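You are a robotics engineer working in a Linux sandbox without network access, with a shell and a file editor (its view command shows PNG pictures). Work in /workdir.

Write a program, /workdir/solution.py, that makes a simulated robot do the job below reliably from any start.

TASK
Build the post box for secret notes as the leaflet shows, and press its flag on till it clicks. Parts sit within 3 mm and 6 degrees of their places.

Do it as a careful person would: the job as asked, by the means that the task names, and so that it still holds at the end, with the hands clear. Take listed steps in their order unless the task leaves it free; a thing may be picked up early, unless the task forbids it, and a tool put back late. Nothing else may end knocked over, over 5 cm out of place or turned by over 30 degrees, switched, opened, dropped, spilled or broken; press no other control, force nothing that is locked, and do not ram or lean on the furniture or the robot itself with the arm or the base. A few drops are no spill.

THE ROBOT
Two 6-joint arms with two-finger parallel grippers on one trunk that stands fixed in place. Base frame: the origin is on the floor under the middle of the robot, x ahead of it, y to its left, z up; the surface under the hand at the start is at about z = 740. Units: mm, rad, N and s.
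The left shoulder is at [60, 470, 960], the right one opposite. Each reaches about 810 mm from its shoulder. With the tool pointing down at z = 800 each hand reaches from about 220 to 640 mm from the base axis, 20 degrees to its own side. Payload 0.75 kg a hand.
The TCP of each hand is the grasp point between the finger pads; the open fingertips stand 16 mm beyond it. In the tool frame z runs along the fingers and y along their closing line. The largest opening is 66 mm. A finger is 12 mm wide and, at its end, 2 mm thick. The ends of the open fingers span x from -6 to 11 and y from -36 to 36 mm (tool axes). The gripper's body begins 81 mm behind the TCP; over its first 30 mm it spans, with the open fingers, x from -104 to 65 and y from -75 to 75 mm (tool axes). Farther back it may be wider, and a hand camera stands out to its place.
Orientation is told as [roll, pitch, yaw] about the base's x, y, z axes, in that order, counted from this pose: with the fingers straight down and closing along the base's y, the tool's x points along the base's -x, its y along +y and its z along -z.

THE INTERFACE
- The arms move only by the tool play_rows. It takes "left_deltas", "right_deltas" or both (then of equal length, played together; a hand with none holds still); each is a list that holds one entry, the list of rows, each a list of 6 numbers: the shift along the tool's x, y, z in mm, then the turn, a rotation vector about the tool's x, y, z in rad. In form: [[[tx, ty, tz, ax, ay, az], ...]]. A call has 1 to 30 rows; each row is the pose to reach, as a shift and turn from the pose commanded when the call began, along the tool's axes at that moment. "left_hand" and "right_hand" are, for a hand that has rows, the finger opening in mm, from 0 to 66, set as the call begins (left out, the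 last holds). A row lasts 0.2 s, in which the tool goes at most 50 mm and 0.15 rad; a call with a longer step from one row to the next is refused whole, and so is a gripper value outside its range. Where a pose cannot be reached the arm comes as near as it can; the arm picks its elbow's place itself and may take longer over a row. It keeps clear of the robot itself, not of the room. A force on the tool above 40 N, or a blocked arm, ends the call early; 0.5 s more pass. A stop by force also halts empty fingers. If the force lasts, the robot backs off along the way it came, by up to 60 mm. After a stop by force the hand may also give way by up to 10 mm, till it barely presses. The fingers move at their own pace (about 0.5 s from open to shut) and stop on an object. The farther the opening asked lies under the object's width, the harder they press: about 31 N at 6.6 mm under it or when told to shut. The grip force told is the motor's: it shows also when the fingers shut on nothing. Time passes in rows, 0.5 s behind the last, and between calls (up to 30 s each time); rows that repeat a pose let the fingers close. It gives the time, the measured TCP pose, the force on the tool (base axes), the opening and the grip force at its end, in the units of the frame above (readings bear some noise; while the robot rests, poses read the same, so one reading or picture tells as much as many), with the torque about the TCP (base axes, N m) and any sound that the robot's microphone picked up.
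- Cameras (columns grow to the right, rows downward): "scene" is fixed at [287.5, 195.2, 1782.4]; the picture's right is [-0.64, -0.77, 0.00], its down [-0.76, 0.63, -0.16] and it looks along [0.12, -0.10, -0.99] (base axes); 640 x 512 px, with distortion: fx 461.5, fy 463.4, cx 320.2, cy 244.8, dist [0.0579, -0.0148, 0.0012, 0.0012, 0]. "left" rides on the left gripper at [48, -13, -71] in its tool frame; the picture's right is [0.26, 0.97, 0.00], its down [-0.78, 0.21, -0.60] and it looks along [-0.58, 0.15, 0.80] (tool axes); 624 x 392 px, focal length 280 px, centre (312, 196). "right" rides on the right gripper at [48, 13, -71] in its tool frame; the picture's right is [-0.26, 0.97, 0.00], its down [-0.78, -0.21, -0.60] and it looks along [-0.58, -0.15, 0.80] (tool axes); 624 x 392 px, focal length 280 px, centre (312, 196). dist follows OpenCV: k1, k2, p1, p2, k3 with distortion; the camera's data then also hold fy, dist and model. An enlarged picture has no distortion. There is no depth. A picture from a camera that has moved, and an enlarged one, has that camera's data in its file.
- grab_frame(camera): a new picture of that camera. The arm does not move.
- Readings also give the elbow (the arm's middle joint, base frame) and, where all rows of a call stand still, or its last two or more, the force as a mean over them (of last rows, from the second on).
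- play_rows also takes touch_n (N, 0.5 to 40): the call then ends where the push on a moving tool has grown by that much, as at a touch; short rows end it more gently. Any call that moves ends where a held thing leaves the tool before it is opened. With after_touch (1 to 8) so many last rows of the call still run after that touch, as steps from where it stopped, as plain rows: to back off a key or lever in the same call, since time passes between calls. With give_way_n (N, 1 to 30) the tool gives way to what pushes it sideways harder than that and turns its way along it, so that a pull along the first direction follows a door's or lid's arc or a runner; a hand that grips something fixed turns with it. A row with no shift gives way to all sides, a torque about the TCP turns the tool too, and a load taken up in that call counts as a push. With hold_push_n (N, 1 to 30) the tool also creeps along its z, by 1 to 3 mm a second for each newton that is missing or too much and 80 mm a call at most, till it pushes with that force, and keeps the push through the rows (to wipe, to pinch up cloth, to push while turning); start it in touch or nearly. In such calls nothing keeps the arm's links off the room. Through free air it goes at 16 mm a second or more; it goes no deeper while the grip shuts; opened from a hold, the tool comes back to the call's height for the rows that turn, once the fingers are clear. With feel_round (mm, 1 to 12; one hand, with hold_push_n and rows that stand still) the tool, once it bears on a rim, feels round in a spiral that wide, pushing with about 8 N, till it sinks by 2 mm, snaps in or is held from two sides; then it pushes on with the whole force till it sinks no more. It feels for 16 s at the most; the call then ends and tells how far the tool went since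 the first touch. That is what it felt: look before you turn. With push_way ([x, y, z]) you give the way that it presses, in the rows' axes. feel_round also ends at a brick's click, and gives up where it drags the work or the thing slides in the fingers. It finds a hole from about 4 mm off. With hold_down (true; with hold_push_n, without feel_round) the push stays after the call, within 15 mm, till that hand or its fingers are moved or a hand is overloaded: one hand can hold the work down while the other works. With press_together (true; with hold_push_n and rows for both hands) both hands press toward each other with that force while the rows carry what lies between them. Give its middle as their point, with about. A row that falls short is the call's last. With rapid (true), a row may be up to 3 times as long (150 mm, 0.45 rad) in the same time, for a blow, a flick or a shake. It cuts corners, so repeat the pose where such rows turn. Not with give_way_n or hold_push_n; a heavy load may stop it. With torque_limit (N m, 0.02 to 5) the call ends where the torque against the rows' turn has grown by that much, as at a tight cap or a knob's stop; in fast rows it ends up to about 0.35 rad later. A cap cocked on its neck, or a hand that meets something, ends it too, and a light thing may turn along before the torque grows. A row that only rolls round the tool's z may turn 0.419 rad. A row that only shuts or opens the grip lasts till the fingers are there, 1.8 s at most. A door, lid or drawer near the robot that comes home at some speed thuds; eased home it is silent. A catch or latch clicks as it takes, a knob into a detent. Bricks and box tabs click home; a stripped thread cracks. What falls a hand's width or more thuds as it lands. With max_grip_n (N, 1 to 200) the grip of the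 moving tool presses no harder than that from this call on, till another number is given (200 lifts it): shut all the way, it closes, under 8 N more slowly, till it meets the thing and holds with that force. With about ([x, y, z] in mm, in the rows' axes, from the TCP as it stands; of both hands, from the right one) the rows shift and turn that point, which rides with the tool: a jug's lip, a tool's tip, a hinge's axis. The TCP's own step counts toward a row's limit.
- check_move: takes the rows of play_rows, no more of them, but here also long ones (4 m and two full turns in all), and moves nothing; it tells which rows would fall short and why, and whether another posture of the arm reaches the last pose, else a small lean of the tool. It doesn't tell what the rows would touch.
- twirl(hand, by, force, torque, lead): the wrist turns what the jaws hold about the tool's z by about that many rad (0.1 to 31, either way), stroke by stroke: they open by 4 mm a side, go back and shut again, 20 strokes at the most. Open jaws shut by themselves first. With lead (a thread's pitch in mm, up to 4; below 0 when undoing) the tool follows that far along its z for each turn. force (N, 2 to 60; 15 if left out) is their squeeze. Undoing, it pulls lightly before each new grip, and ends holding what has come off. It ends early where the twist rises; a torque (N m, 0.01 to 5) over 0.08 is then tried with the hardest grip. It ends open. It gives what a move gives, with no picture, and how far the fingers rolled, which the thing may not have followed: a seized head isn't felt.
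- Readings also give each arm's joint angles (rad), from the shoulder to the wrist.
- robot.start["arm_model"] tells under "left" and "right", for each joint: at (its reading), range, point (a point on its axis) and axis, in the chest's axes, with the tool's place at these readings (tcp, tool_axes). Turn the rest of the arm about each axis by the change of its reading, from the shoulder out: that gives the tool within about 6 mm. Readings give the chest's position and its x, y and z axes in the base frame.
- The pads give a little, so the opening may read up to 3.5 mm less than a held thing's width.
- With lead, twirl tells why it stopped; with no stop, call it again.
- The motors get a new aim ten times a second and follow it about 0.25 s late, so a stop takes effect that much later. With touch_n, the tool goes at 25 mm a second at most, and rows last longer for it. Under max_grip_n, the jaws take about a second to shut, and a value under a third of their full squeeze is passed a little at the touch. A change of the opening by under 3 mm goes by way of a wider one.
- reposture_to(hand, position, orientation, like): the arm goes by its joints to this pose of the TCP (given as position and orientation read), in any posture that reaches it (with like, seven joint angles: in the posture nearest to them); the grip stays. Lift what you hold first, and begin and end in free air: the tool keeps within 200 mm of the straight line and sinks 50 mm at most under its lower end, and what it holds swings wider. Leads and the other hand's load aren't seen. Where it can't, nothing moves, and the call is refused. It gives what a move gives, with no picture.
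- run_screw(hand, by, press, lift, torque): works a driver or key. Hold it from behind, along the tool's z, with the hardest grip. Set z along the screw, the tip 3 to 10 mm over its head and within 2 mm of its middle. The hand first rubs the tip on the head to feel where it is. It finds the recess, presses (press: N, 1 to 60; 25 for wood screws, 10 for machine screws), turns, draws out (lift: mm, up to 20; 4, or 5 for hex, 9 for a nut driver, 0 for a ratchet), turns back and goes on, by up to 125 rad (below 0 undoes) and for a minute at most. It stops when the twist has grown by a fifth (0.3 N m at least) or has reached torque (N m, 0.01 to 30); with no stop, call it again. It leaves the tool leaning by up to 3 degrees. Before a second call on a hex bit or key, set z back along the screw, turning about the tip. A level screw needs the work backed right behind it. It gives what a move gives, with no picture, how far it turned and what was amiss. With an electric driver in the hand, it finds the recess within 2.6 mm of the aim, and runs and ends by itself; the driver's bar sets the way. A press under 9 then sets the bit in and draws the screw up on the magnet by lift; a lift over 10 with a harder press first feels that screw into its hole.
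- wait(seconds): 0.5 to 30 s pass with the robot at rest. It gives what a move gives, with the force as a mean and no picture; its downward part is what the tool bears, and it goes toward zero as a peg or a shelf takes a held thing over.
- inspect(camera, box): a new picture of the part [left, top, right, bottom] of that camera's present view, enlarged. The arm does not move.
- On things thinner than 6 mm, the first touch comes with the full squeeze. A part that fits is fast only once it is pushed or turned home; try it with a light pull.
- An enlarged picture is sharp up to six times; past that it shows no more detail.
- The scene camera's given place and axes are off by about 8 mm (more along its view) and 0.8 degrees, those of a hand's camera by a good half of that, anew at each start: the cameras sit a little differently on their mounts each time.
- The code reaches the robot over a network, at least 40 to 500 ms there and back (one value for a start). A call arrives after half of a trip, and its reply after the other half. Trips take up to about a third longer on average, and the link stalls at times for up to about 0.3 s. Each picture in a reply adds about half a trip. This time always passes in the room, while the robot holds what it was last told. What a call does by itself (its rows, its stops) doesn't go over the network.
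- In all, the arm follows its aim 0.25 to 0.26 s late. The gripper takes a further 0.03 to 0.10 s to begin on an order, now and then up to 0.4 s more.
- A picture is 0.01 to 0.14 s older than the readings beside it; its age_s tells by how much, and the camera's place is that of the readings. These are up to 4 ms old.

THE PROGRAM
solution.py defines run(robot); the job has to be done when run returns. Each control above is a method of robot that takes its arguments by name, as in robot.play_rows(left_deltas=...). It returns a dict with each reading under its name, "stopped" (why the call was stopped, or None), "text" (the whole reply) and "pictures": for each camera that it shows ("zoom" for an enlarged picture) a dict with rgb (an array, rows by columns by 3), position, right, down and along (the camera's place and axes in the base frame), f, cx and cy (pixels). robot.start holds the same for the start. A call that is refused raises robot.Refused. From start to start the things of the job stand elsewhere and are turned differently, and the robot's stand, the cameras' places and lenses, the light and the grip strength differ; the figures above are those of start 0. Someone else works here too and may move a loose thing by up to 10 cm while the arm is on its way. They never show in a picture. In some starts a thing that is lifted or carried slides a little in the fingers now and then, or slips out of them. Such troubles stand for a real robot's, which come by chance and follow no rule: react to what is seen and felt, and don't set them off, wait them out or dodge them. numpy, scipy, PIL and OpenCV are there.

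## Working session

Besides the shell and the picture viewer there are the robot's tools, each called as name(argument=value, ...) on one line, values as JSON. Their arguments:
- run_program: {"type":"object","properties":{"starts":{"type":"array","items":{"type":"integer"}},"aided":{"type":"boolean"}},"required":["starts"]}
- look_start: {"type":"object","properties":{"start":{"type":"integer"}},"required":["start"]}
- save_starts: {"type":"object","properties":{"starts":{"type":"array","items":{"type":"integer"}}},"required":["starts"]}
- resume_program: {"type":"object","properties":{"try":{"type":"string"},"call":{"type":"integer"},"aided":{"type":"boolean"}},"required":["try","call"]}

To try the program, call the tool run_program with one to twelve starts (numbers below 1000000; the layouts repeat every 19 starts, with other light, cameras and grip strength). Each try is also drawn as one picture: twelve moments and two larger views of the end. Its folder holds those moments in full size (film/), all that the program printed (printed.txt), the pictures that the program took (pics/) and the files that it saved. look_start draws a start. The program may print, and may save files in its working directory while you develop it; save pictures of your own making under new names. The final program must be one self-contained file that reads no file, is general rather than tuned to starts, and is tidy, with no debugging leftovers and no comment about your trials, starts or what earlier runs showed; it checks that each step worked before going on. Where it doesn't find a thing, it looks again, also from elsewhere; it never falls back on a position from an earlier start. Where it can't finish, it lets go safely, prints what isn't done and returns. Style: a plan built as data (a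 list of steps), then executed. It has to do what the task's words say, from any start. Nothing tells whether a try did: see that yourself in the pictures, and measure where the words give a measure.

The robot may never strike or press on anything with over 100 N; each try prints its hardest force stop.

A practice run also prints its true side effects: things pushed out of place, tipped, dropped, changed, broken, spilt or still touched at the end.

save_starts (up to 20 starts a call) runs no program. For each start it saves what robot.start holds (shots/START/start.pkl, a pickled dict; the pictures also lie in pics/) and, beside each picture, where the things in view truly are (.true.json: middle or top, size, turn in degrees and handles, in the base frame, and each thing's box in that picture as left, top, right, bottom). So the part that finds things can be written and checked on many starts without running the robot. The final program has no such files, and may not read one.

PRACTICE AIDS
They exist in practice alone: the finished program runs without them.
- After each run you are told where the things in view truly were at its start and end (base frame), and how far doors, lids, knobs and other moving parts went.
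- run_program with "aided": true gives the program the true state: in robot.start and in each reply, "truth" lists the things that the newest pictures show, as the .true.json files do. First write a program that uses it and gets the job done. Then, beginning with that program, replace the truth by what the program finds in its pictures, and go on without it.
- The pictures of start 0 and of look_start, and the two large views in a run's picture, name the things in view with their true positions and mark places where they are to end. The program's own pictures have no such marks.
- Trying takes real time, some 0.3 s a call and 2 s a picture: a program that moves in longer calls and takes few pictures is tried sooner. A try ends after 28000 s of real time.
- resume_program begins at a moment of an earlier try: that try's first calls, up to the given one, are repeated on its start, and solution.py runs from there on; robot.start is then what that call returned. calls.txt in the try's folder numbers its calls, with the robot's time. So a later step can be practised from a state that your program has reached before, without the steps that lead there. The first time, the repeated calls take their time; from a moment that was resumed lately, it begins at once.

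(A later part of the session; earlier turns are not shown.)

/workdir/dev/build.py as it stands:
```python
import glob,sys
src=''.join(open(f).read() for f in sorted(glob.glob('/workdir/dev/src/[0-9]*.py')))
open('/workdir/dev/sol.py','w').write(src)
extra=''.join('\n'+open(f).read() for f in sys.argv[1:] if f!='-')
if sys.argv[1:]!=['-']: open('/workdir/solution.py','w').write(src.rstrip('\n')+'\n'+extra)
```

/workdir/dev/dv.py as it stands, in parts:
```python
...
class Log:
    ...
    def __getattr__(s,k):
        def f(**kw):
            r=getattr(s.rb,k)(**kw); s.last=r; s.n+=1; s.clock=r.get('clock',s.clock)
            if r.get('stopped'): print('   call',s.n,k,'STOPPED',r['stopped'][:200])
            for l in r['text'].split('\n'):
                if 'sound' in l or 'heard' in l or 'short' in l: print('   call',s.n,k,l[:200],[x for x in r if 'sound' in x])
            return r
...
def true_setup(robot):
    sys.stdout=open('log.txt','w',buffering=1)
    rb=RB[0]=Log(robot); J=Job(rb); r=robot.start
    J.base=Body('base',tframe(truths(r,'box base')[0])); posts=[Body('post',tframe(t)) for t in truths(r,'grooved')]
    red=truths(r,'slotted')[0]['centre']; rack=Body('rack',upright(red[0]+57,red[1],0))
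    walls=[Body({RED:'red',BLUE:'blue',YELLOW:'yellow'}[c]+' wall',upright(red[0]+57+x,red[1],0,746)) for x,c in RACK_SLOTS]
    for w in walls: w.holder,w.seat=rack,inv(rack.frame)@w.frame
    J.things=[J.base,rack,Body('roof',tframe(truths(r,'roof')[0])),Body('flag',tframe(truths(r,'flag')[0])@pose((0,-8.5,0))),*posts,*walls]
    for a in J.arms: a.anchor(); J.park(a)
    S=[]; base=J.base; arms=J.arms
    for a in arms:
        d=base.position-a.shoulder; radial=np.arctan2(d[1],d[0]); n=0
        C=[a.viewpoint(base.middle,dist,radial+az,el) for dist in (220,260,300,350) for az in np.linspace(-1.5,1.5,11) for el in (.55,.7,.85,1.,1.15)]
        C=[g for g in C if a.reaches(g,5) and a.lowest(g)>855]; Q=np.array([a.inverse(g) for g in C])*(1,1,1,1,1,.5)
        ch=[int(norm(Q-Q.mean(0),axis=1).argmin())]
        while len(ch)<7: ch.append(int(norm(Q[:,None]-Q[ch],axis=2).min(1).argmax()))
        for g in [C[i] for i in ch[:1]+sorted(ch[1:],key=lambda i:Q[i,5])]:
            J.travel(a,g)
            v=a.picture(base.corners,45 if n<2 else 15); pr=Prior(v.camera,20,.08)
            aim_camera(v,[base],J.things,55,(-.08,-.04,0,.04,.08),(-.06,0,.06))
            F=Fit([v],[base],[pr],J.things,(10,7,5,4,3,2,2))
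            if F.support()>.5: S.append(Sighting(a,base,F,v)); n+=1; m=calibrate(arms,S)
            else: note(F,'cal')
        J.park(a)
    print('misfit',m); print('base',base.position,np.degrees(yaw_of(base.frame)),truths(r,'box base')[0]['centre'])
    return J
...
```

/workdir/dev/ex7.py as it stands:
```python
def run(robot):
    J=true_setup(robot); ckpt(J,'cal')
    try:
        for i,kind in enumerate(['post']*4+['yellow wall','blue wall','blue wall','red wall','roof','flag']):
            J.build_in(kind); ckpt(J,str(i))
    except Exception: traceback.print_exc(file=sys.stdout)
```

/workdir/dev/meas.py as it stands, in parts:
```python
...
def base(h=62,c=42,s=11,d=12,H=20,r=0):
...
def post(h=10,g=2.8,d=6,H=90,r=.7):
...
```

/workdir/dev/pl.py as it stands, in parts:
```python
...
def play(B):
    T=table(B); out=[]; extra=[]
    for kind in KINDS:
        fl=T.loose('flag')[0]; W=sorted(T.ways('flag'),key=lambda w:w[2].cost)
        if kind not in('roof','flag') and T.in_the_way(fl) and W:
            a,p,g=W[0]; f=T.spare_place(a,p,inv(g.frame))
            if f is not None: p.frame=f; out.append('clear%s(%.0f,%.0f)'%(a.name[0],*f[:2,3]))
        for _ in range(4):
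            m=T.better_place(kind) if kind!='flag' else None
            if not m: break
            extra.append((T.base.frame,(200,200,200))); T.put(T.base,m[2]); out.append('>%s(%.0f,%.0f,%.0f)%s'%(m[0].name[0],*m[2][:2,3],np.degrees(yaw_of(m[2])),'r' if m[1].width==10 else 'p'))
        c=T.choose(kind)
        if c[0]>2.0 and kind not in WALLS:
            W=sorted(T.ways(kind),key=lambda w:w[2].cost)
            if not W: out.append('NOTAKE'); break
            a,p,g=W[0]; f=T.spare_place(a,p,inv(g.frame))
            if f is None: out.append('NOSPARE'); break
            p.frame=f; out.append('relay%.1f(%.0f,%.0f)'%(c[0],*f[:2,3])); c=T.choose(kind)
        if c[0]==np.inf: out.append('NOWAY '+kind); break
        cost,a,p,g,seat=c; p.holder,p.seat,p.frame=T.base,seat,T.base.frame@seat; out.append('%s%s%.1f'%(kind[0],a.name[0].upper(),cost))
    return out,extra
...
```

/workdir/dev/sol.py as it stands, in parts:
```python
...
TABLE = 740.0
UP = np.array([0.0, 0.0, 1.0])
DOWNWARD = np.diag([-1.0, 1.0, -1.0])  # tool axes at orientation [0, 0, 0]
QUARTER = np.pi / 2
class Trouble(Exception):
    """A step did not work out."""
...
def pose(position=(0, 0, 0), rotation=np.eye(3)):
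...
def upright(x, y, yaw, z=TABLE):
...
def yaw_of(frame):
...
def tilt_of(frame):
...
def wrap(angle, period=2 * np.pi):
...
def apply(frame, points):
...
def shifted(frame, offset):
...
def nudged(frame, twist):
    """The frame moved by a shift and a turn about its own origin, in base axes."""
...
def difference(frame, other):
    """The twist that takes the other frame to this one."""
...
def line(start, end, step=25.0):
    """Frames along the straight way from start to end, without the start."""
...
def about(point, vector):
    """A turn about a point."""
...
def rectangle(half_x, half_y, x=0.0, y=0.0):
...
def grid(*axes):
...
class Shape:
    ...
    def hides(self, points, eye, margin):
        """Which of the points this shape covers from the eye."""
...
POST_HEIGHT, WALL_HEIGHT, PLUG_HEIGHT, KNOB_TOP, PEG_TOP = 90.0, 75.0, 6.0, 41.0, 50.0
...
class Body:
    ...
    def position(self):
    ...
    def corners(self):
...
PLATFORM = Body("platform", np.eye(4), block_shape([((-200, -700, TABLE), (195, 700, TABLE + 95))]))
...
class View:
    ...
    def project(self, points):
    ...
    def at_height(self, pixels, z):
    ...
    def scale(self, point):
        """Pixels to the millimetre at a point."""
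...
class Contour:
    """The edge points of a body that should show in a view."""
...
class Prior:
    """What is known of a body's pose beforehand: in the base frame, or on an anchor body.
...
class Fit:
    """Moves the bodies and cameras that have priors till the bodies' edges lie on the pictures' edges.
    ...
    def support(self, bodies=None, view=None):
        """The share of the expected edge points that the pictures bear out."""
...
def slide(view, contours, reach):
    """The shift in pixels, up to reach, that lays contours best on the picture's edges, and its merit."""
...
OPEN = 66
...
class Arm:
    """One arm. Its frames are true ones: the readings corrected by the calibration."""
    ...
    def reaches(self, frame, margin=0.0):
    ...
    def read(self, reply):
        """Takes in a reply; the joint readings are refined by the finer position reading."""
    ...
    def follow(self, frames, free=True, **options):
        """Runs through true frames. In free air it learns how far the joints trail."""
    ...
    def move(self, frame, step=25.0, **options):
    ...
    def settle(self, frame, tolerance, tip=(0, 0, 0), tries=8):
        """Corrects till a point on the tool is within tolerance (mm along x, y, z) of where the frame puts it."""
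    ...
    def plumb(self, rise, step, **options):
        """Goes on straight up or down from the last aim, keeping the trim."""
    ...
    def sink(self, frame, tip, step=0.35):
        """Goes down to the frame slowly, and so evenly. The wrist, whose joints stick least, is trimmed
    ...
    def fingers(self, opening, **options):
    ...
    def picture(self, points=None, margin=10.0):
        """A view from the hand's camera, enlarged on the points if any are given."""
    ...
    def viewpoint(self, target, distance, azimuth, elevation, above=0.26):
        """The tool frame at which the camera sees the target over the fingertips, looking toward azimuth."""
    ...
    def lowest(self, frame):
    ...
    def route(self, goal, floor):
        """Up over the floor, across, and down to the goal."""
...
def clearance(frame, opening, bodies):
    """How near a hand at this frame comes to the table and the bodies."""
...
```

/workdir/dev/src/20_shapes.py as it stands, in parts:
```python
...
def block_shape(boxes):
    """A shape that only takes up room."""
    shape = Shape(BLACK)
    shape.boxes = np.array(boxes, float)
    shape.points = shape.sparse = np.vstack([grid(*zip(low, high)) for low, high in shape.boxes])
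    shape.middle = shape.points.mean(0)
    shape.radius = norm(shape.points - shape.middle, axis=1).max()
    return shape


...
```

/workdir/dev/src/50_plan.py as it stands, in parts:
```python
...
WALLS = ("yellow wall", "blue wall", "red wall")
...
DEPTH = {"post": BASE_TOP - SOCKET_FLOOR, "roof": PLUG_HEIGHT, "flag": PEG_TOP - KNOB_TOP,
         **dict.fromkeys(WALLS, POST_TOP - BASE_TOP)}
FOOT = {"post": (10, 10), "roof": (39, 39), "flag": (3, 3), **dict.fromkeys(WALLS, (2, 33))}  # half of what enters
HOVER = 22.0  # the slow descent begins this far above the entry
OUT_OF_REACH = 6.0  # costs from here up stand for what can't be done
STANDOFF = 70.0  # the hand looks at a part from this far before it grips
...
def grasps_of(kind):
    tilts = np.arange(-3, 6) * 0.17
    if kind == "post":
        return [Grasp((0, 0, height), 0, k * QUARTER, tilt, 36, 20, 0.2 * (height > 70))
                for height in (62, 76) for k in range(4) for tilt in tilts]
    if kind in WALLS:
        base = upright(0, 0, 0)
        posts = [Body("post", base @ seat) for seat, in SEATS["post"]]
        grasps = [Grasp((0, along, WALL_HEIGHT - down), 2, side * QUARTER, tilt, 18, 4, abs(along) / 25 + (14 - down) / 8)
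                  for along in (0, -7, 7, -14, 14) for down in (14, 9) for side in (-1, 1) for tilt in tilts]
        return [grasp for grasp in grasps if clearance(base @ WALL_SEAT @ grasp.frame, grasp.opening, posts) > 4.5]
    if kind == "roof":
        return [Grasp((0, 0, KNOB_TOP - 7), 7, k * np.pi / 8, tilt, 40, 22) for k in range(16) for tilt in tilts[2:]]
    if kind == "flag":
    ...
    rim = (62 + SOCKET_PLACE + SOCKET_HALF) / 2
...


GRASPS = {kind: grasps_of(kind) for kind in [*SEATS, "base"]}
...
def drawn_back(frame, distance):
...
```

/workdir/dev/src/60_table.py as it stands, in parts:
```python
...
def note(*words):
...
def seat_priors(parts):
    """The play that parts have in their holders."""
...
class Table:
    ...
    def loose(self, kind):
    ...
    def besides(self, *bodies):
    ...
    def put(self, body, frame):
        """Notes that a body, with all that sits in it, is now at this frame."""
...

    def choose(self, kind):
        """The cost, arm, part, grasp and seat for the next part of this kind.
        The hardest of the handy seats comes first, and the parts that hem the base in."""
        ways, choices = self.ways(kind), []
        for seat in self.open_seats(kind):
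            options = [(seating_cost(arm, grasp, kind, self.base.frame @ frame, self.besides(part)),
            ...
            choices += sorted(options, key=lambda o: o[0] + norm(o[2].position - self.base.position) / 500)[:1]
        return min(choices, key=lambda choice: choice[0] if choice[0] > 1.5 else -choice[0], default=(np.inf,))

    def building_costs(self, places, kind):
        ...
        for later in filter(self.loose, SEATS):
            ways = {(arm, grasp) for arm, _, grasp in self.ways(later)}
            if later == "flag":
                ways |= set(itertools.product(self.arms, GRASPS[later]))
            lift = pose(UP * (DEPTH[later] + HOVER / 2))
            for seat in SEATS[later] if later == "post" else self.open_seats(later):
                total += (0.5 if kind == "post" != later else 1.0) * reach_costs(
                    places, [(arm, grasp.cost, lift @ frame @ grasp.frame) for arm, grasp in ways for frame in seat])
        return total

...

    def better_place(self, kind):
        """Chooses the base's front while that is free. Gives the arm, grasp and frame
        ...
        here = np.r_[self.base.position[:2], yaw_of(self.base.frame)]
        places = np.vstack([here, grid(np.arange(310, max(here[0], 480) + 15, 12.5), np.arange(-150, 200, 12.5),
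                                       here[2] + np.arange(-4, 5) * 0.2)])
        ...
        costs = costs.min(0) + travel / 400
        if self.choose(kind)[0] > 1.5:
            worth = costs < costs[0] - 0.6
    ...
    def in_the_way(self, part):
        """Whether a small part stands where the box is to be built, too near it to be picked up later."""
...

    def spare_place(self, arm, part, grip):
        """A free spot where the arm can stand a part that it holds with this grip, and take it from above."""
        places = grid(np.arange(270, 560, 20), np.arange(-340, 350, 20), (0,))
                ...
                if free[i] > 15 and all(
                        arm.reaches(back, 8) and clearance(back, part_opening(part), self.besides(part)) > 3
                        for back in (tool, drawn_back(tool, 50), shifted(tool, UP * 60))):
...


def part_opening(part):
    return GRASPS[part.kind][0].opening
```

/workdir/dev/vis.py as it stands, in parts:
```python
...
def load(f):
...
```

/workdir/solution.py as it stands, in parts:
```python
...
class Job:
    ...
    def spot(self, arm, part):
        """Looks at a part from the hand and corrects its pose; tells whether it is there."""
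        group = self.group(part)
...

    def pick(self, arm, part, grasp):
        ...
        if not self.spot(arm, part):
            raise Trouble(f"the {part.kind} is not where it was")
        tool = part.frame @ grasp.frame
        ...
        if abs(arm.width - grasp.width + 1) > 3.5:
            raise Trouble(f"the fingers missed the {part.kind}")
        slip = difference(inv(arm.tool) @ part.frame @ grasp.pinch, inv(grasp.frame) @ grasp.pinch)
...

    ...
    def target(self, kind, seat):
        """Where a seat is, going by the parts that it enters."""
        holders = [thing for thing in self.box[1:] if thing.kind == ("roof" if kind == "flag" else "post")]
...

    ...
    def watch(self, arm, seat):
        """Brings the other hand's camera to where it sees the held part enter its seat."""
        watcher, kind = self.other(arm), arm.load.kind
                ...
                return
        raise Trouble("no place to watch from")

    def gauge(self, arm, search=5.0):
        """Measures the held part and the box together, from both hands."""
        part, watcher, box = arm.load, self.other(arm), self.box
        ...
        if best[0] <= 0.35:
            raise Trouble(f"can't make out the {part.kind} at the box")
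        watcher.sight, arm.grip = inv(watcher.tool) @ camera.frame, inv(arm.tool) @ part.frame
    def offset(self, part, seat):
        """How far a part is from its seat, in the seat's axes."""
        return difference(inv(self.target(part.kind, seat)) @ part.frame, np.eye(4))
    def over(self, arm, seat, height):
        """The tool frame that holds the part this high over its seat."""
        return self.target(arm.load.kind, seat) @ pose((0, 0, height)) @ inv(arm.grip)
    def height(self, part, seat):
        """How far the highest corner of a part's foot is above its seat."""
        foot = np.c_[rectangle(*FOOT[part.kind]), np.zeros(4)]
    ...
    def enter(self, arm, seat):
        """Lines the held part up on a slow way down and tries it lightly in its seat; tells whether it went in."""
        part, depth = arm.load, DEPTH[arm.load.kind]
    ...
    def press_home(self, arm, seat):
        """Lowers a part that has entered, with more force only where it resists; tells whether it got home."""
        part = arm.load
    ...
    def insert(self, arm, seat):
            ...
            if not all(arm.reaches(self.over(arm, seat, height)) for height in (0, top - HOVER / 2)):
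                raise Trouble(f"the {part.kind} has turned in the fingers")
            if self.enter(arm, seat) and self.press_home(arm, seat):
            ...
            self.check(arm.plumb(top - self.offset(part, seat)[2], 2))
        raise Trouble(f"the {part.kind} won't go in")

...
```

```bash
cd /workdir/dev; python - <<'E'
p='src/60_table.py'; s=open(p).read()
s=s.replace('''    def choose(self, kind):
        """The cost, arm, part, grasp and seat for the next part of this kind.
        The hardest of the handy seats comes first, and the parts that hem the base in."""
        ways, choices = self.ways(kind), []
''','''    def choose(self, kind, ways):
        """The cost, arm, part, grasp and seat for the next part of this kind.
        The hardest of the handy seats comes first, and the parts that hem the base in."""
        choices = []
''')
s=s.replace('''        return min(choices, key=lambda choice: choice[0] if choice[0] > 1.5 else -choice[0], default=(np.inf,))''',
'''        return min(choices, key=lambda choice: choice[0] if choice[0] > HANDY else -choice[0], default=(np.inf,))''')
s=s.replace('''            ways = {(arm, grasp) for arm, _, grasp in self.ways(later)}
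            if later == "flag":
                ways |= set(itertools.product(self.arms, GRASPS[later]))
''','''            if later == "flag":
                ways = list(itertools.product(self.arms, GRASPS[later]))
            else:
                ways = [(arm, grasp) for arm in self.arms for grasp in GRASPS[later]
                        if any(arm.reaches(part.frame @ grasp.frame, 8) for part in self.loose(later))]
''')
s=s.replace("def better_place(self, kind):","def better_place(self, kind, ways):").replace("if self.choose(kind)[0] > 1.5:","if self.choose(kind, ways)[0] > HANDY:")
s=s.replace("np.arange(310, max(here[0], 480) + 15, 12.5)","np.arange(310, max(here[0], 480) + 5, 12.5)")
s=s.replace('''def part_opening(part):
    return GRASPS[part.kind][0].opening
''','').replace("part_opening(part)","grasp.opening")
s=s.replace('''    def spare_place(self, arm, part, grip):
        """A free spot where the arm can stand a part that it holds with this grip, and take it from above."""''','''    def spare_place(self, arm, part, grasp, grip):
        """A free spot where the arm can stand a part that it holds with this grip, and take it from above."""''')
open(p,'w').write(s.rstrip()+'\n')
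p='src/50_plan.py'; s=open(p).read()
s=s.replace("OUT_OF_REACH = 6.0  # costs from here up stand for what can't be done","HANDY, OUT_OF_REACH = 1.5, 6.0  # costs: up to the first all is easy, from the second on it can't be done")
open(p,'w').write(s)
p='pl.py'; s=open(p).read()
s=s.replace("T.spare_place(a,p,inv","T.spare_place(a,p,g,inv").replace("T.better_place(kind)","T.better_place(kind,T.ways(kind))").replace("T.choose(kind)","T.choose(kind,T.ways(kind))")
s=s.replace('''W=sorted(T.ways('flag'),key=lambda w:w[2].cost)
        if kind not in('roof','flag') and T.in_the_way(fl) and W:''','''
        if kind not in('roof','flag') and T.in_the_way(fl) and (W:=sorted(T.ways('flag'),key=lambda w:w[2].cost)):''')
open(p,'w').write(s)
E
cat > src/80_job.py <<'E'


# ---------------------------------------------------------------- the job

def check(stopped):
    if stopped:
        raise Trouble(stopped)


class Job(Table):
    """The steps that build the box."""

    def __init__(self, robot):
        super().__init__([Arm(robot, name) for name in ("left", "right")])
        self.robot = robot

    def other(self, arm):
        return self.arms[arm is self.arms[0]]

    # getting about

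    def travel(self, arm, goal, **options):
        floor = max(thing.corners[:, 2].max() for thing in self.things + [PLATFORM] if thing is not arm.load) + 22
        check(arm.follow(arm.route(goal, floor), **options))

    def park(self, arm):
        rest = pose((300, 470 * arm.side, 1000), DOWNWARD)
        if norm(arm.tool[:3, 3] - rest[:3, 3]) > 40:
            self.travel(arm, rest)

    # picking up and putting down

    def spot(self, arm, part):
        """Looks at a part from the hand and corrects its pose; tells whether it is there."""
        group = self.group(part)
        root, others = group[0], [*self.things, arm.body()]
        view = arm.picture(np.vstack([body.corners for body in group]), 20)
        for reach in (18, 8):
            contours = [Contour(view, body, others) for body in group]
            shift, _ = slide(view, contours, reach * view.scale(part.middle))
            moved = view.at_height(view.project(part.middle) + shift, part.middle[2])
            self.put(root, shifted(root.frame, moved - part.middle))
        priors = [Prior(root, (10, 10, 1), (0.004, 0.004, 0.15)), *seat_priors(group[1:])]
        fit = Fit([view], group, priors, others, (12, 8, 6, 4, 3, 2))
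        note(fit, "spot", round(fit.support([part]), 2), part.position)
        return min(fit.support(), fit.support([part])) > 0.45

    def seize(self, arm, part, grasp):
        """Closes the fingers on a part."""
        self.park(self.other(arm))
        self.travel(arm, drawn_back(part.frame @ grasp.frame, STANDOFF), opening=OPEN)
        if not self.spot(arm, part):
            raise Trouble(f"the {part.kind} is not where it was")
        tool = part.frame @ grasp.frame
        check(arm.move(drawn_back(tool, 45), opening=grasp.opening))
        arm.settle(drawn_back(tool, 40), 1.5, tries=2)
        check(arm.move(tool, 4))
        note(arm, "down", tool)
        arm.settle(tool, (1.0, 1.0, 1.3), tries=4)
        arm.fingers(0)
        note(arm, "closed", tool)
        if abs(arm.width - grasp.width + 1) > 3.5:
            raise Trouble(f"the fingers missed the {part.kind}")
        slip = difference(inv(arm.tool) @ part.frame @ grasp.pinch, inv(grasp.frame) @ grasp.pinch)
        arm.grip = nudged(inv(grasp.frame) @ grasp.pinch, slip * (1, 0, 1, 0, 1, 0)) @ inv(grasp.pinch)
        arm.grasp, arm.opening = grasp, grasp.width

    def pick(self, arm, part, grasp):
        self.seize(arm, part, grasp)
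        arm.load, part.holder = part, None
        check(arm.move(shifted(arm.tool, UP * 25), 6))

    def let_go(self, arm):
        arm.load = None
        arm.fingers(arm.grasp.opening)
        check(arm.move(drawn_back(arm.tool, 55), 6))

    def put_down(self, arm):
        """Stands the held part on a free spot."""
        part = arm.load
        frame = self.spare_place(arm, part, arm.grasp, arm.grip)
        if frame is None:
            raise Trouble(f"no room to put the {part.kind} down")
        self.travel(arm, shifted(frame, UP * 25) @ inv(arm.grip))
        arm.settle(shifted(frame, UP * 20) @ inv(arm.grip), 3.0, tries=2)
        check(arm.plumb(TABLE + 6 - part.position[2], 1.5))
        idle = arm.force[2]
        for _ in range(8):
            if part.position[2] < TABLE - 5 or (part.position[2] < TABLE + 3 and arm.force[2] > idle + 2.5):
                break
            check(arm.plumb(-2.5, 0.5))
            note(arm, "put", None, part.position)
        part.frame = upright(*part.position[:2], yaw_of(part.frame))
        self.let_go(arm)

    def move_aside(self, kind):
        """Moves a part to where it is out of the way and easily taken."""
        ways = sorted(self.ways(kind), key=lambda way: way[2].cost)
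        for arm, part, grasp in ways[:12]:
            if self.spare_place(arm, part, grasp, inv(grasp.frame)) is not None:
                self.pick(arm, part, grasp)
                self.put_down(arm)
                return True
        return False

    def slide_base(self, arm, grasp, frame):
        self.seize(arm, self.base, grasp)
        start = arm.tool
        goal = upright(*frame[:2, 3], yaw_of(frame), self.base.position[2]) @ inv(self.base.frame) @ start
        check(arm.follow([shifted(step @ inv(self.base.frame) @ start, -UP) for step in
                          line(self.base.frame, goal @ inv(start) @ self.base.frame, 2.5)], False))
        note(arm, "slid", goal)
        reached = arm.tool @ inv(start) @ self.base.frame
        self.put(self.base, upright(*reached[:2, 3], yaw_of(reached)))
        self.let_go(arm)
        arm.fingers(OPEN)
        if not self.spot(arm, self.base):
            raise Trouble("the base did not come along")

    # putting in

    def target(self, kind, seat):
        """Where a seat is, going by the parts that it enters."""
        holders = [thing for thing in self.box[1:] if thing.kind == ("roof" if kind == "flag" else "post")]
        if kind == "post":
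            return self.base.frame @ seat
        if kind in WALLS:
            holders = sorted(holders, key=lambda post: norm(post.seat[:3, 3] - seat[:3, 3]))[:2]
        top = (0, 0, KNOB_TOP if kind == "flag" else POST_HEIGHT)
        ideal = np.array([apply(self.base.frame @ holder.seat, top) for holder in holders])
        actual = np.array([apply(holder.frame, top) for holder in holders])
        arms = ideal - ideal.mean(0)
        twist = np.cross(arms, actual - ideal)[:, 2].sum() / max((arms ** 2).sum(), 1)
        return nudged(self.base.frame @ seat, np.r_[(actual - ideal).mean(0), 0, 0, twist])

    def watch(self, arm, seat):
        """Brings the other hand's camera to where it sees the held part enter its seat."""
        watcher, kind = self.other(arm), arm.load.kind
        target = self.base.frame @ seat
        mouth = apply(target, np.c_[rectangle(*np.add(FOOT[kind], 5)), np.full(4, DEPTH[kind] + 1)])
        hands = [arm.body(), arm.body(target @ inv(arm.grip))]
        middle = mouth.mean(0) + UP * (0 if kind in ("roof", "flag") else 20)
        toward = middle - watcher.shoulder
        radial, own = math.atan2(toward[1], toward[0]), yaw_of(arm.tool @ pose(rotation=DOWNWARD))
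        ranked = []
        for azimuth, elevation, distance in grid(radial + np.linspace(-1.5, 1.5, 17), (0.3, 0.45, 0.6, 0.75, 0.9),
                                                 (230, 270, 320)):
            frame = watcher.viewpoint(middle, distance, azimuth, elevation)
            if watcher.reaches(frame, 5):
                eye, hidden = (frame @ watcher.mount)[:3, 3], np.zeros(len(mouth), bool)
                for body in self.besides(arm.load) + hands[:1]:
                    hidden |= body.shape.hides(apply(inv(body.frame), mouth), apply(inv(body.frame), eye), -0.5)
                if kind in WALLS:
                    angle = abs(abs(wrap(azimuth - yaw_of(target) + QUARTER, np.pi)) - 0.4)
                else:
                    angle = 0.4 * abs(math.cos(azimuth - own))
                ranked.append((3 * hidden.mean() + distance / 300 + angle + 0.1 * abs(azimuth - radial)
                               + 2 * abs(elevation - {"roof": 0.3, "flag": 0.45}.get(kind, 0.7)), frame))
        for _, frame in sorted(ranked, key=lambda entry: entry[0]):
            if clearance(frame, OPEN, self.besides() + hands) > 25:
                self.travel(watcher, frame, opening=OPEN)
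                watcher.sight = watcher.mount
                return
        raise Trouble("no place to watch from")

    def gauge(self, arm, search=5.0):
        """Measures the held part and the box together, from both hands."""
        part, watcher, box = arm.load, self.other(arm), self.box
        points = np.vstack([body.corners for body in (part, *box)])
        views = [arm.picture(points, 5 + search), watcher.picture(points, 5 + search)]
        camera, start, best = views[1].camera, {body: body.frame for body in (part, *box)}, None
        others, round_part = [*self.things, arm.body(), watcher.body()], part.kind in ("roof", "flag")
        for search, swing in [(search, 0), (14, 0), (14, 0.15), (14, -0.15), (20, 0.3), (20, -0.3), (30, 0)]:
            for body, frame in start.items():
                body.frame = frame
            camera.frame = watcher.tool @ watcher.sight
            part.frame = about(apply(part.frame, arm.grasp.pinch[:3, 3]), arm.tool[:3, 1] * swing) @ part.frame
            priors = [Prior(self.base, (3 + search, 3 + search, 2), (0.005, 0.005, 0.03)), Prior(camera, 4, 0.008),
                      Prior(part, (2, 1, 2), (0.03, 0.08, 0.05) if round_part else (0.012, 0.08, 0.012),
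                            pivot=arm.grasp.pinch), *seat_priors(box[1:])]
            fit = Fit(views, [part, *box], priors, others, (7, 5, 3, 2), [box, [part]], search)
            merit = min(fit.support([part]), fit.support([part], views[1]) + 0.1, fit.support(box))
            if best is None or merit > best[0]:
                best = merit, fit, {body: body.frame for body in (camera, *start)}
            if merit > 0.6:
                break
        for body, frame in (best[2] if best[0] > 0.35 else start).items():
            body.frame = frame
        note(best[1], "gauge", part, box, swing, search)
        if best[0] <= 0.35:
            raise Trouble(f"can't make out the {part.kind} at the box")
        watcher.sight, arm.grip = inv(watcher.tool) @ camera.frame, inv(arm.tool) @ part.frame

    def offset(self, part, seat):
        """How far a part is from its seat, in the seat's axes."""
        return difference(inv(self.target(part.kind, seat)) @ part.frame, np.eye(4))

    def over(self, arm, seat, height):
        """The tool frame that holds the part this high over its seat."""
        return self.target(arm.load.kind, seat) @ pose((0, 0, height)) @ inv(arm.grip)

    def height(self, part, seat):
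        """How far the highest corner of a part's foot is above its seat."""
        foot = np.c_[rectangle(*FOOT[part.kind]), np.zeros(4)]
        return apply(inv(self.target(part.kind, seat)) @ part.frame, foot)[:, 2].max()

    def descend(self, arm, seat, height, step=0.35):
        check(arm.sink(self.over(arm, seat, height), arm.grip[:3, 3], step))
        note(arm, "sink", self.offset(arm.load, seat))

    def enter(self, arm, seat):
        """Lines the held part up on a slow way down and tries it lightly in its seat; tells whether it went in."""
        part, depth = arm.load, DEPTH[arm.load.kind]
        if not arm.trim.any() or np.abs(arm.trim).max() > 0.02 or tilt_of(part.frame) > 0.03:
            check(arm.move(self.over(arm, seat, depth + HOVER), 6))
            arm.settle(self.over(arm, seat, depth + HOVER), 2.0, arm.grip[:3, 3], 2)
        check(arm.plumb(-6, 1.0))
        for height in (12, 9):
            self.descend(arm, seat, depth + height)
        self.gauge(arm)
        note(arm, "ready", self.offset(part, seat))
        for height in (6, 3.5, 1.5, -1.5, -4.5):
            if self.offset(part, seat)[2] > depth + height:
                self.descend(arm, seat, depth + height)
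        self.gauge(arm)
        note(arm, "tried", self.offset(part, seat), self.height(part, seat).round(1))
        return self.height(part, seat) < depth - 2 and norm(self.offset(part, seat)[:2]) < 4

    def press_home(self, arm, seat):
        """Lowers a part that has entered, with more force only where it resists; tells whether it got home."""
        part = arm.load
        for push in (5, 9, 15, 22):
            for _ in range(15):
                height = self.offset(part, seat)[2]
                if height < -2.5 or (height < 1.5 and arm.force[2] > 3.5):
                    return True
                if arm.force[2] > push:
                    break
                if height > 10:
                    self.descend(arm, seat, max(height - 20, 6), 1.2)
                else:
                    self.descend(arm, seat, height - 3.5, 0.5)
            self.gauge(arm)
            note(arm, "pressed", self.offset(part, seat), self.height(part, seat).round(1))
            if norm(self.offset(part, seat)[:2]) > 4 or tilt_of(part.frame) > 0.08:
                break
        return False

    def insert(self, arm, seat):
        part, top = arm.load, DEPTH[arm.load.kind] + HOVER
        self.travel(arm, self.over(arm, seat, top))
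        self.watch(arm, seat)
        self.gauge(arm, 12)
        for _ in range(15):
            if not all(arm.reaches(self.over(arm, seat, height)) for height in (0, top - HOVER / 2)):
                raise Trouble(f"the {part.kind} has turned in the fingers")
            if self.enter(arm, seat) and self.press_home(arm, seat):
                return
            check(arm.plumb(top - self.offset(part, seat)[2], 2))
        raise Trouble(f"the {part.kind} won't go in")

    def examine(self, arm):
        """Looks the box over from both hands; gives the parts that aren't seen to sit in their seats."""
        box, watcher = self.box, self.other(arm)
        points = np.vstack([body.corners for body in box])
        views = [arm.picture(points, 12), watcher.picture(points, 12)]
        views[1].camera.frame = watcher.tool @ watcher.sight
        priors = [Prior(self.base, (10, 10, 2), (0.005, 0.005, 0.05)), Prior(views[1].camera, 4, 0.008)]
        fit = Fit(views, box, priors + seat_priors(box[1:]), [*self.things, arm.body(), watcher.body()],
                  (7, 5, 3, 2), [box], 10)
        note(fit, "examine", [(round(fit.support([b]), 2), round(norm(b.position - apply(self.base.frame, b.seat[:3, 3])), 1)) for b in box[1:]])

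    def make_room(self, kind):
        """Clears the flag away and slides the base as needed; gives the choice for the next part of this kind."""
        if kind not in ("roof", "flag") and any(map(self.in_the_way, self.loose("flag"))):
            self.move_aside("flag")
        ways = self.ways(kind)
        for _ in range(4):
            slide_to = self.better_place(kind, ways) if kind != "flag" else None
            if slide_to is None:
                break
            self.slide_base(*slide_to)
            ways = self.ways(kind)
        choice = self.choose(kind, ways)
        if choice[0] > 2 and kind not in WALLS and self.move_aside(kind):
            choice = self.choose(kind, self.ways(kind))
        if choice[0] == np.inf:
            raise Trouble(f"no way to bring the {kind} to its seat")
        return choice

    def build_in(self, kind):
        cost, arm, part, grasp, seat = self.make_room(kind)
        note("build", arm.name, kind, round(float(cost), 2), part.position, seat[:3, 3], grasp.pinch[:3, 3], np.degrees(np.arccos(-grasp.frame[2, 2])).round())
        self.pick(arm, part, grasp)
        self.insert(arm, seat)
        part.holder, part.seat, part.frame = self.base, seat, self.target(kind, seat)
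        self.let_go(arm)
        self.examine(arm)
E
sed -i 's/^        box, watcher = self.box, self.other(arm)/        box, watcher = self.box, self.other(arm)/' src/80_job.py
python - <<'E'
p='/workdir/dev/dv.py'; s=open(p).read()
s=s.replace("C=[g for g in C if a.reaches(g,5) and a.lowest(g)>855]","C=[g for g in C if a.reaches(g,5) and a.lowest(g)>860]")
s=s.replace("if 'sound' in l or 'heard' in l or 'short' in l:","if 'sound' in l or 'heard' in l or 'short' in l or 'click' in l or 'thud' in l:")
open(p,'w').write(s)
E
cd ..; python dev/build.py dev/dbg.py dev/dv.py dev/ex7.py
```

```text
(no output)
```

run_program(starts=[9,11,18,16], aided=true)

```text
start 9: the program crashed; ended at 1 s after 1 calls; force stops 0; side effects: none; picture: runs/032_start9/film.png
truly, at the start (base frame, mm): post box base middle [348.0, -10.0, 750.0], turned 180.0 degrees; grooved post middle [302.0, 152.0, 785.0], turned -96.0 degrees; grooved post middle [267.0, 200.0, 785.0], turned 17.0 degrees; grooved post middle [489.0, 133.0, 785.0], turned -82.0 degrees; grooved post middle [343.0, 204.0, 785.0], turned -158.0 degrees; slotted wall middle [328.0, -155.0, 783.0], turned -90.0 degrees; plywood wall middle [404.0, -155.0, 783.0], turned -90.0 degrees; plywood wall middle [366.0, -155.0, 783.0], turned -90.0 degrees; plywood wall middle [442.0, -155.0, 783.0], turned -90.0 degrees; post box roof middle [477.0, 316.0, 765.0], turned -168.0 degrees; flag middle [507.0, 15.0, 769.0], turned -121.0 degrees; stick-on wax seal middle [412.0, 455.0, 787.0], turned -90.0 degrees; seal holder middle [443.0, 455.0, 762.0], turned -90.0 degrees; note bundle middle [395.0, -395.0, 748.0], turned -6.0 degrees; leaflet middle [704.0, -15.0, 873.0], turned -98.0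 degrees; creased sheet right corner middle [342.0, 563.0, 751.0], turned to -16.0 degrees (shut -180.0, open 0.0)
truly, at the end (base frame, mm): post box base middle [348.0, -10.0, 750.0], turned 180.0 degrees; grooved post middle [302.0, 152.0, 785.0], turned -96.0 degrees; grooved post middle [267.0, 200.0, 785.0], turned 17.0 degrees; grooved post middle [489.0, 133.0, 785.0], turned -82.0 degrees; grooved post middle [343.0, 204.0, 785.0], turned -158.0 degrees; slotted wall middle [328.0, -155.0, 783.0], turned -90.0 degrees; plywood wall middle [404.0, -155.0, 783.0], turned -90.0 degrees; plywood wall middle [366.0, -155.0, 783.0], turned -90.0 degrees; plywood wall middle [442.0, -155.0, 783.0], turned -90.0 degrees; post box roof middle [477.0, 316.0, 765.0], turned -168.0 degrees; flag middle [507.0, 15.0, 769.0], turned -121.0 degrees; stick-on wax seal middle [412.0, 455.0, 787.0], turned -90.0 degrees; seal holder middle [443.0, 455.0, 762.0], turned -90.0 degrees; note bundle middle [395.0, -395.0, 748.0], turned -6.0 degrees; leaflet middle [704.0, -15.0, 873.0], turned -98.0 degrees; creased sheet right corner middle [342.0, 563.0, 751.0], turned to -16.0 degrees (shut -180.0, open 0.0)
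truly, parts that move: creased sheet right corner turns from -180 (shut) to 0 (open) degrees: -16 at the start, -16 to -16 on the way, -16 at the end
Traceback (most recent call last):
  File "solution.py", line 1574, in run
    J=true_setup(robot); ckpt(J,'cal')
  File "solution.py", line 1552, in true_setup
    for a in J.arms: a.anchor(); J.park(a)
                                 ~~~~~~^^^
  File "solution.py", line 1204, in park
    self.travel(arm, rest)
    ~~~~~~~~~~~^^^^^^^^^^^
  File "solution.py", line 1198, in travel
    floor = max(thing.corners[:, 2].max() for thing in self.things + [PLATFORM] if thing is not arm.load) + 22
            ~~~^^^^^^^^^^^^^^^^^^^^^^^^^^^^^^^^^^^^^^^^^^^^^^^^^^^^^^^^^^^^^^^^^^^^^^^^^^^^^^^^^^^^^^^^^^
  File "solution.py", line 1198, in <genexpr>
    floor = max(thing.corners[:, 2].max() for thing in self.things + [PLATFORM] if thing is not arm.load) + 22
                ^^^^^^^^^^^^^
  File "solution.py", line 333, in corners
    return apply(self.frame, self.shape.corners)
                             ^^^^^^^^^^^^^^^^^^
AttributeError: 'Shape' object has no attribute 'corners'

start 11: the program crashed; ended at 1 s after 1 calls; force stops 0; side effects: none; picture: runs/032_start11/film.png
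truly, at the start (base frame, mm): post box base middle [344.0, -35.0, 750.0], turned -2.0 degrees; grooved post middle [378.0, 74.0, 785.0], turned -107.0 degrees; grooved post middle [323.0, 142.0, 785.0], turned -20.0 degrees; grooved post middle [436.0, -39.0, 785.0], turned -94.0 degrees; grooved post middle [336.0, 93.0, 785.0], turned -148.0 degrees; slotted wall middle [378.0, -255.0, 783.0], turned -90.0 degrees; plywood wall middle [454.0, -255.0, 783.0], turned -90.0 degrees; plywood wall middle [416.0, -255.0, 783.0], turned -90.0 degrees; plywood wall middle [492.0, -255.0, 783.0], turned -90.0 degrees; post box roof middle [542.0, 74.0, 765.0], turned 94.0 degrees; flag middle [308.0, -229.0, 769.0], turned 112.0 degrees; note bundle middle [445.0, -495.0, 748.0], turned -6.0 degrees; stick-on wax seal middle [462.0, 355.0, 787.0], turned -90.0 degrees; seal holder middle [493.0, 355.0, 762.0], turned -90.0 degrees
truly, at the end (base frame, mm): post box base middle [344.0, -35.0, 750.0], turned -2.0 degrees; grooved post middle [378.0, 74.0, 785.0], turned -107.0 degrees; grooved post middle [323.0, 142.0, 785.0], turned -20.0 degrees; grooved post middle [436.0, -39.0, 785.0], turned -94.0 degrees; grooved post middle [336.0, 93.0, 785.0], turned -148.0 degrees; slotted wall middle [378.0, -255.0, 783.0], turned -90.0 degrees; plywood wall middle [454.0, -255.0, 783.0], turned -90.0 degrees; plywood wall middle [416.0, -255.0, 783.0], turned -90.0 degrees; plywood wall middle [492.0, -255.0, 783.0], turned -90.0 degrees; post box roof middle [542.0, 74.0, 765.0], turned 94.0 degrees; flag middle [308.0, -229.0, 769.0], turned 112.0 degrees; note bundle middle [445.0, -495.0, 748.0], turned -6.0 degrees; stick-on wax seal middle [462.0, 355.0, 787.0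], turned -90.0 degrees; seal holder middle [493.0, 355.0, 762.0], turned -90.0 degrees
Traceback (most recent call last):
  File "solution.py", line 1574, in run
    J=true_setup(robot); ckpt(J,'cal')
  File "solution.py", line 1552, in true_setup
    for a in J.arms: a.anchor(); J.park(a)
                                 ~~~~~~^^^
  File "solution.py", line 1204, in park
    self.travel(arm, rest)
    ~~~~~~~~~~~^^^^^^^^^^^
  File "solution.py", line 1198, in travel
    floor = max(thing.corners[:, 2].max() for thing in self.things + [PLATFORM] if thing is not arm.load) + 22
            ~~~^^^^^^^^^^^^^^^^^^^^^^^^^^^^^^^^^^^^^^^^^^^^^^^^^^^^^^^^^^^^^^^^^^^^^^^^^^^^^^^^^^^^^^^^^^
  File "solution.py", line 1198, in <genexpr>
    floor = max(thing.corners[:, 2].max() for thing in self.things + [PLATFORM] if thing is not arm.load) + 22
                ^^^^^^^^^^^^^
  File "solution.py", line 333, in corners
    return apply(self.frame, self.shape.corners)
                             ^^^^^^^^^^^^^^^^^^
AttributeError: 'Shape' object has no attribute 'corners'

start 18: the program crashed; ended at 1 s after 1 calls; force stops 0; side effects: none; picture: runs/032_start18/film.png
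truly, at the start (base frame, mm): post box base middle [346.0, 95.0, 750.0], turned 22.0 degrees; grooved post middle [330.0, 208.0, 785.0], turned -107.0 degrees; grooved post middle [348.0, 338.0, 785.0], turned 23.0 degrees; grooved post middle [500.0, 205.0, 785.0], turned -74.0 degrees; grooved post middle [393.0, 336.0, 785.0], turned 163.0 degrees; slotted wall middle [328.0, -105.0, 783.0], turned -90.0 degrees; plywood wall middle [404.0, -105.0, 783.0], turned -90.0 degrees; plywood wall middle [366.0, -105.0, 783.0], turned -90.0 degrees; plywood wall middle [442.0, -105.0, 783.0], turned -90.0 degrees; post box roof middle [500.0, 326.0, 765.0], turned 115.0 degrees; flag middle [487.0, 128.0, 769.0], turned -91.0 degrees; stick-on wax seal middle [412.0, 505.0, 787.0], turned -90.0 degrees; seal holder middle [443.0, 505.0, 762.0], turned -90.0 degrees; note bundle middle [395.0, -345.0, 748.0], turned -6.0 degrees; creased sheet right corner middle [342.0, 613.0, 751.0], turned to -16.0 degrees (shut -180.0, open 0.0); leaflet middle [745.0, 175.0, 873.0], turned -88.0 degrees
truly, at the end (base frame, mm): post box base middle [346.0, 95.0, 750.0], turned 22.0 degrees; grooved post middle [330.0, 208.0, 785.0], turned -107.0 degrees; grooved post middle [348.0, 338.0, 785.0], turned 23.0 degrees; grooved post middle [500.0, 205.0, 785.0], turned -74.0 degrees; grooved post middle [393.0, 336.0, 785.0], turned 163.0 degrees; slotted wall middle [328.0, -105.0, 783.0], turned -90.0 degrees; plywood wall middle [404.0, -105.0, 783.0], turned -90.0 degrees; plywood wall middle [366.0, -105.0, 783.0], turned -90.0 degrees; plywood wall middle [442.0, -105.0, 783.0], turned -90.0 degrees; post box roof middle [500.0, 326.0, 765.0], turned 115.0 degrees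; flag middle [487.0, 128.0, 769.0], turned -91.0 degrees; stick-on wax seal middle [412.0, 505.0, 787.0], turned -90.0 degrees; seal holder middle [443.0, 505.0, 762.0], turned -90.0 degrees; note bundle middle [395.0, -345.0, 748.0], turned -6.0 degrees; creased sheet right corner middle [342.0, 613.0, 751.0], turned to -16.0 degrees (shut -180.0, open 0.0); leaflet middle [745.0, 175.0, 873.0], turned -88.0 degrees
truly, parts that move: creased sheet right corner turns from -180 (shut) to 0 (open) degrees: -16 at the start, -16 to -16 on the way, -16 at the end
Traceback (most recent call last):
  File "solution.py", line 1574, in run
    J=true_setup(robot); ckpt(J,'cal')
  File "solution.py", line 1552, in true_setup
    for a in J.arms: a.anchor(); J.park(a)
                                 ~~~~~~^^^
  File "solution.py", line 1204, in park
    self.travel(arm, rest)
    ~~~~~~~~~~~^^^^^^^^^^^
  File "solution.py", line 1198, in travel
    floor = max(thing.corners[:, 2].max() for thing in self.things + [PLATFORM] if thing is not arm.load) + 22
            ~~~^^^^^^^^^^^^^^^^^^^^^^^^^^^^^^^^^^^^^^^^^^^^^^^^^^^^^^^^^^^^^^^^^^^^^^^^^^^^^^^^^^^^^^^^^^
  File "solution.py", line 1198, in <genexpr>
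    floor = max(thing.corners[:, 2].max() for thing in self.things + [PLATFORM] if thing is not arm.load) + 22
                ^^^^^^^^^^^^^
  File "solution.py", line 333, in corners
    return apply(self.frame, self.shape.corners)
                             ^^^^^^^^^^^^^^^^^^
AttributeError: 'Shape' object has no attribute 'corners'

start 16: the program crashed; ended at 2 s after 1 calls; force stops 0; side effects: none; picture: runs/032_start16/film.png
truly, at the start (base frame, mm): post box base middle [425.0, 33.0, 750.0], turned -23.0 degrees; grooved post middle [285.0, 88.0, 785.0], turned -51.0 degrees; grooved post middle [480.0, 182.0, 785.0], turned 24.0 degrees; grooved post middle [373.0, 184.0, 785.0], turned -55.0 degrees; grooved post middle [499.0, 235.0, 785.0], turned -162.0 degrees; slotted wall middle [378.0, -155.0, 783.0], turned -90.0 degrees; plywood wall middle [454.0, -155.0, 783.0], turned -90.0 degrees; plywood wall middle [416.0, -155.0, 783.0], turned -90.0 degrees; plywood wall middle [492.0, -155.0, 783.0], turned -90.0 degrees; post box roof middle [594.0, 249.0, 765.0], turned 4.0 degrees; flag middle [572.0, 120.0, 769.0], turned 38.0 degrees; stick-on wax seal middle [462.0, 455.0, 787.0], turned -90.0 degrees; seal holder middle [493.0, 455.0, 762.0], turned -90.0 degrees; note bundle middle [445.0, -395.0, 748.0], turned -6.0 degrees
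truly, at the end (base frame, mm): post box base middle [425.0, 33.0, 750.0], turned -23.0 degrees; grooved post middle [285.0, 88.0, 785.0], turned -51.0 degrees; grooved post middle [480.0, 182.0, 785.0], turned 24.0 degrees; grooved post middle [373.0, 184.0, 785.0], turned -55.0 degrees; grooved post middle [499.0, 235.0, 785.0], turned -162.0 degrees; slotted wall middle [378.0, -155.0, 783.0], turned -90.0 degrees; plywood wall middle [454.0, -155.0, 783.0], turned -90.0 degrees; plywood wall middle [416.0, -155.0, 783.0], turned -90.0 degrees; plywood wall middle [492.0, -155.0, 783.0], turned -90.0 degrees; post box roof middle [594.0, 249.0, 765.0], turned 4.0 degrees; flag middle [572.0, 120.0, 769.0], turned 38.0 degrees; stick-on wax seal middle [462.0, 455.0, 787.0], turned -90.0 degrees; seal holder middle [493.0, 455.0, 762.0], turned -90.0 degrees; note bundle middle [445.0, -395.0, 748.0], turned -6.0 degrees
Traceback (most recent call last):
  File "solution.py", line 1574, in run
    J=true_setup(robot); ckpt(J,'cal')
  File "solution.py", line 1552, in true_setup
    for a in J.arms: a.anchor(); J.park(a)
                                 ~~~~~~^^^
  File "solution.py", line 1204, in park
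    self.travel(arm, rest)
    ~~~~~~~~~~~^^^^^^^^^^^
  File "solution.py", line 1198, in travel
    floor = max(thing.corners[:, 2].max() for thing in self.things + [PLATFORM] if thing is not arm.load) + 22
            ~~~^^^^^^^^^^^^^^^^^^^^^^^^^^^^^^^^^^^^^^^^^^^^^^^^^^^^^^^^^^^^^^^^^^^^^^^^^^^^^^^^^^^^^^^^^^
  File "solution.py", line 1198, in <genexpr>
    floor = max(thing.corners[:, 2].max() for thing in self.things + [PLATFORM] if thing is not arm.load) + 22
                ^^^^^^^^^^^^^
  File "solution.py", line 333, in corners
    return apply(self.frame, self.shape.corners)
                             ^^^^^^^^^^^^^^^^^^
AttributeError: 'Shape' object has no attribute 'corners'
```

```bash
cd /workdir; ls dev/src; ls runs | tail -3; python - <<'E'
p='/workdir/dev/src/20_shapes.py'; s=open(p).read()
old="    shape.points = shape.sparse = np.vstack([grid(*zip(low, high)) for low, high in shape.boxes])\n    shape.middle = shape.points.mean(0)"
assert old in s
s=s.replace(old,"    shape.points = shape.sparse = shape.corners = np.vstack([grid(*zip(low, high)) for low, high in shape.boxes])\n    shape.middle = shape.points.mean(0)")
open(p,'w').write(s)
E
python dev/build.py dev/dbg.py dev/dv.py dev/ex7.py; python -m pyflakes solution.py 2>&1 | head; cat dev/ex7.py
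```

```text
10_geometry.py
20_shapes.py
30_vision.py
40_arm.py
50_plan.py
60_table.py
80_job.py
032_start16
032_start18
032_start9
python3.13: No module named pyflakes
def run(robot):
    J=true_setup(robot); ckpt(J,'cal')
    try:
        for i,kind in enumerate(['post']*4+['yellow wall','blue wall','blue wall','red wall','roof','flag']):
            J.build_in(kind); ckpt(J,str(i))
    except Exception: traceback.print_exc(file=sys.stdout)
```

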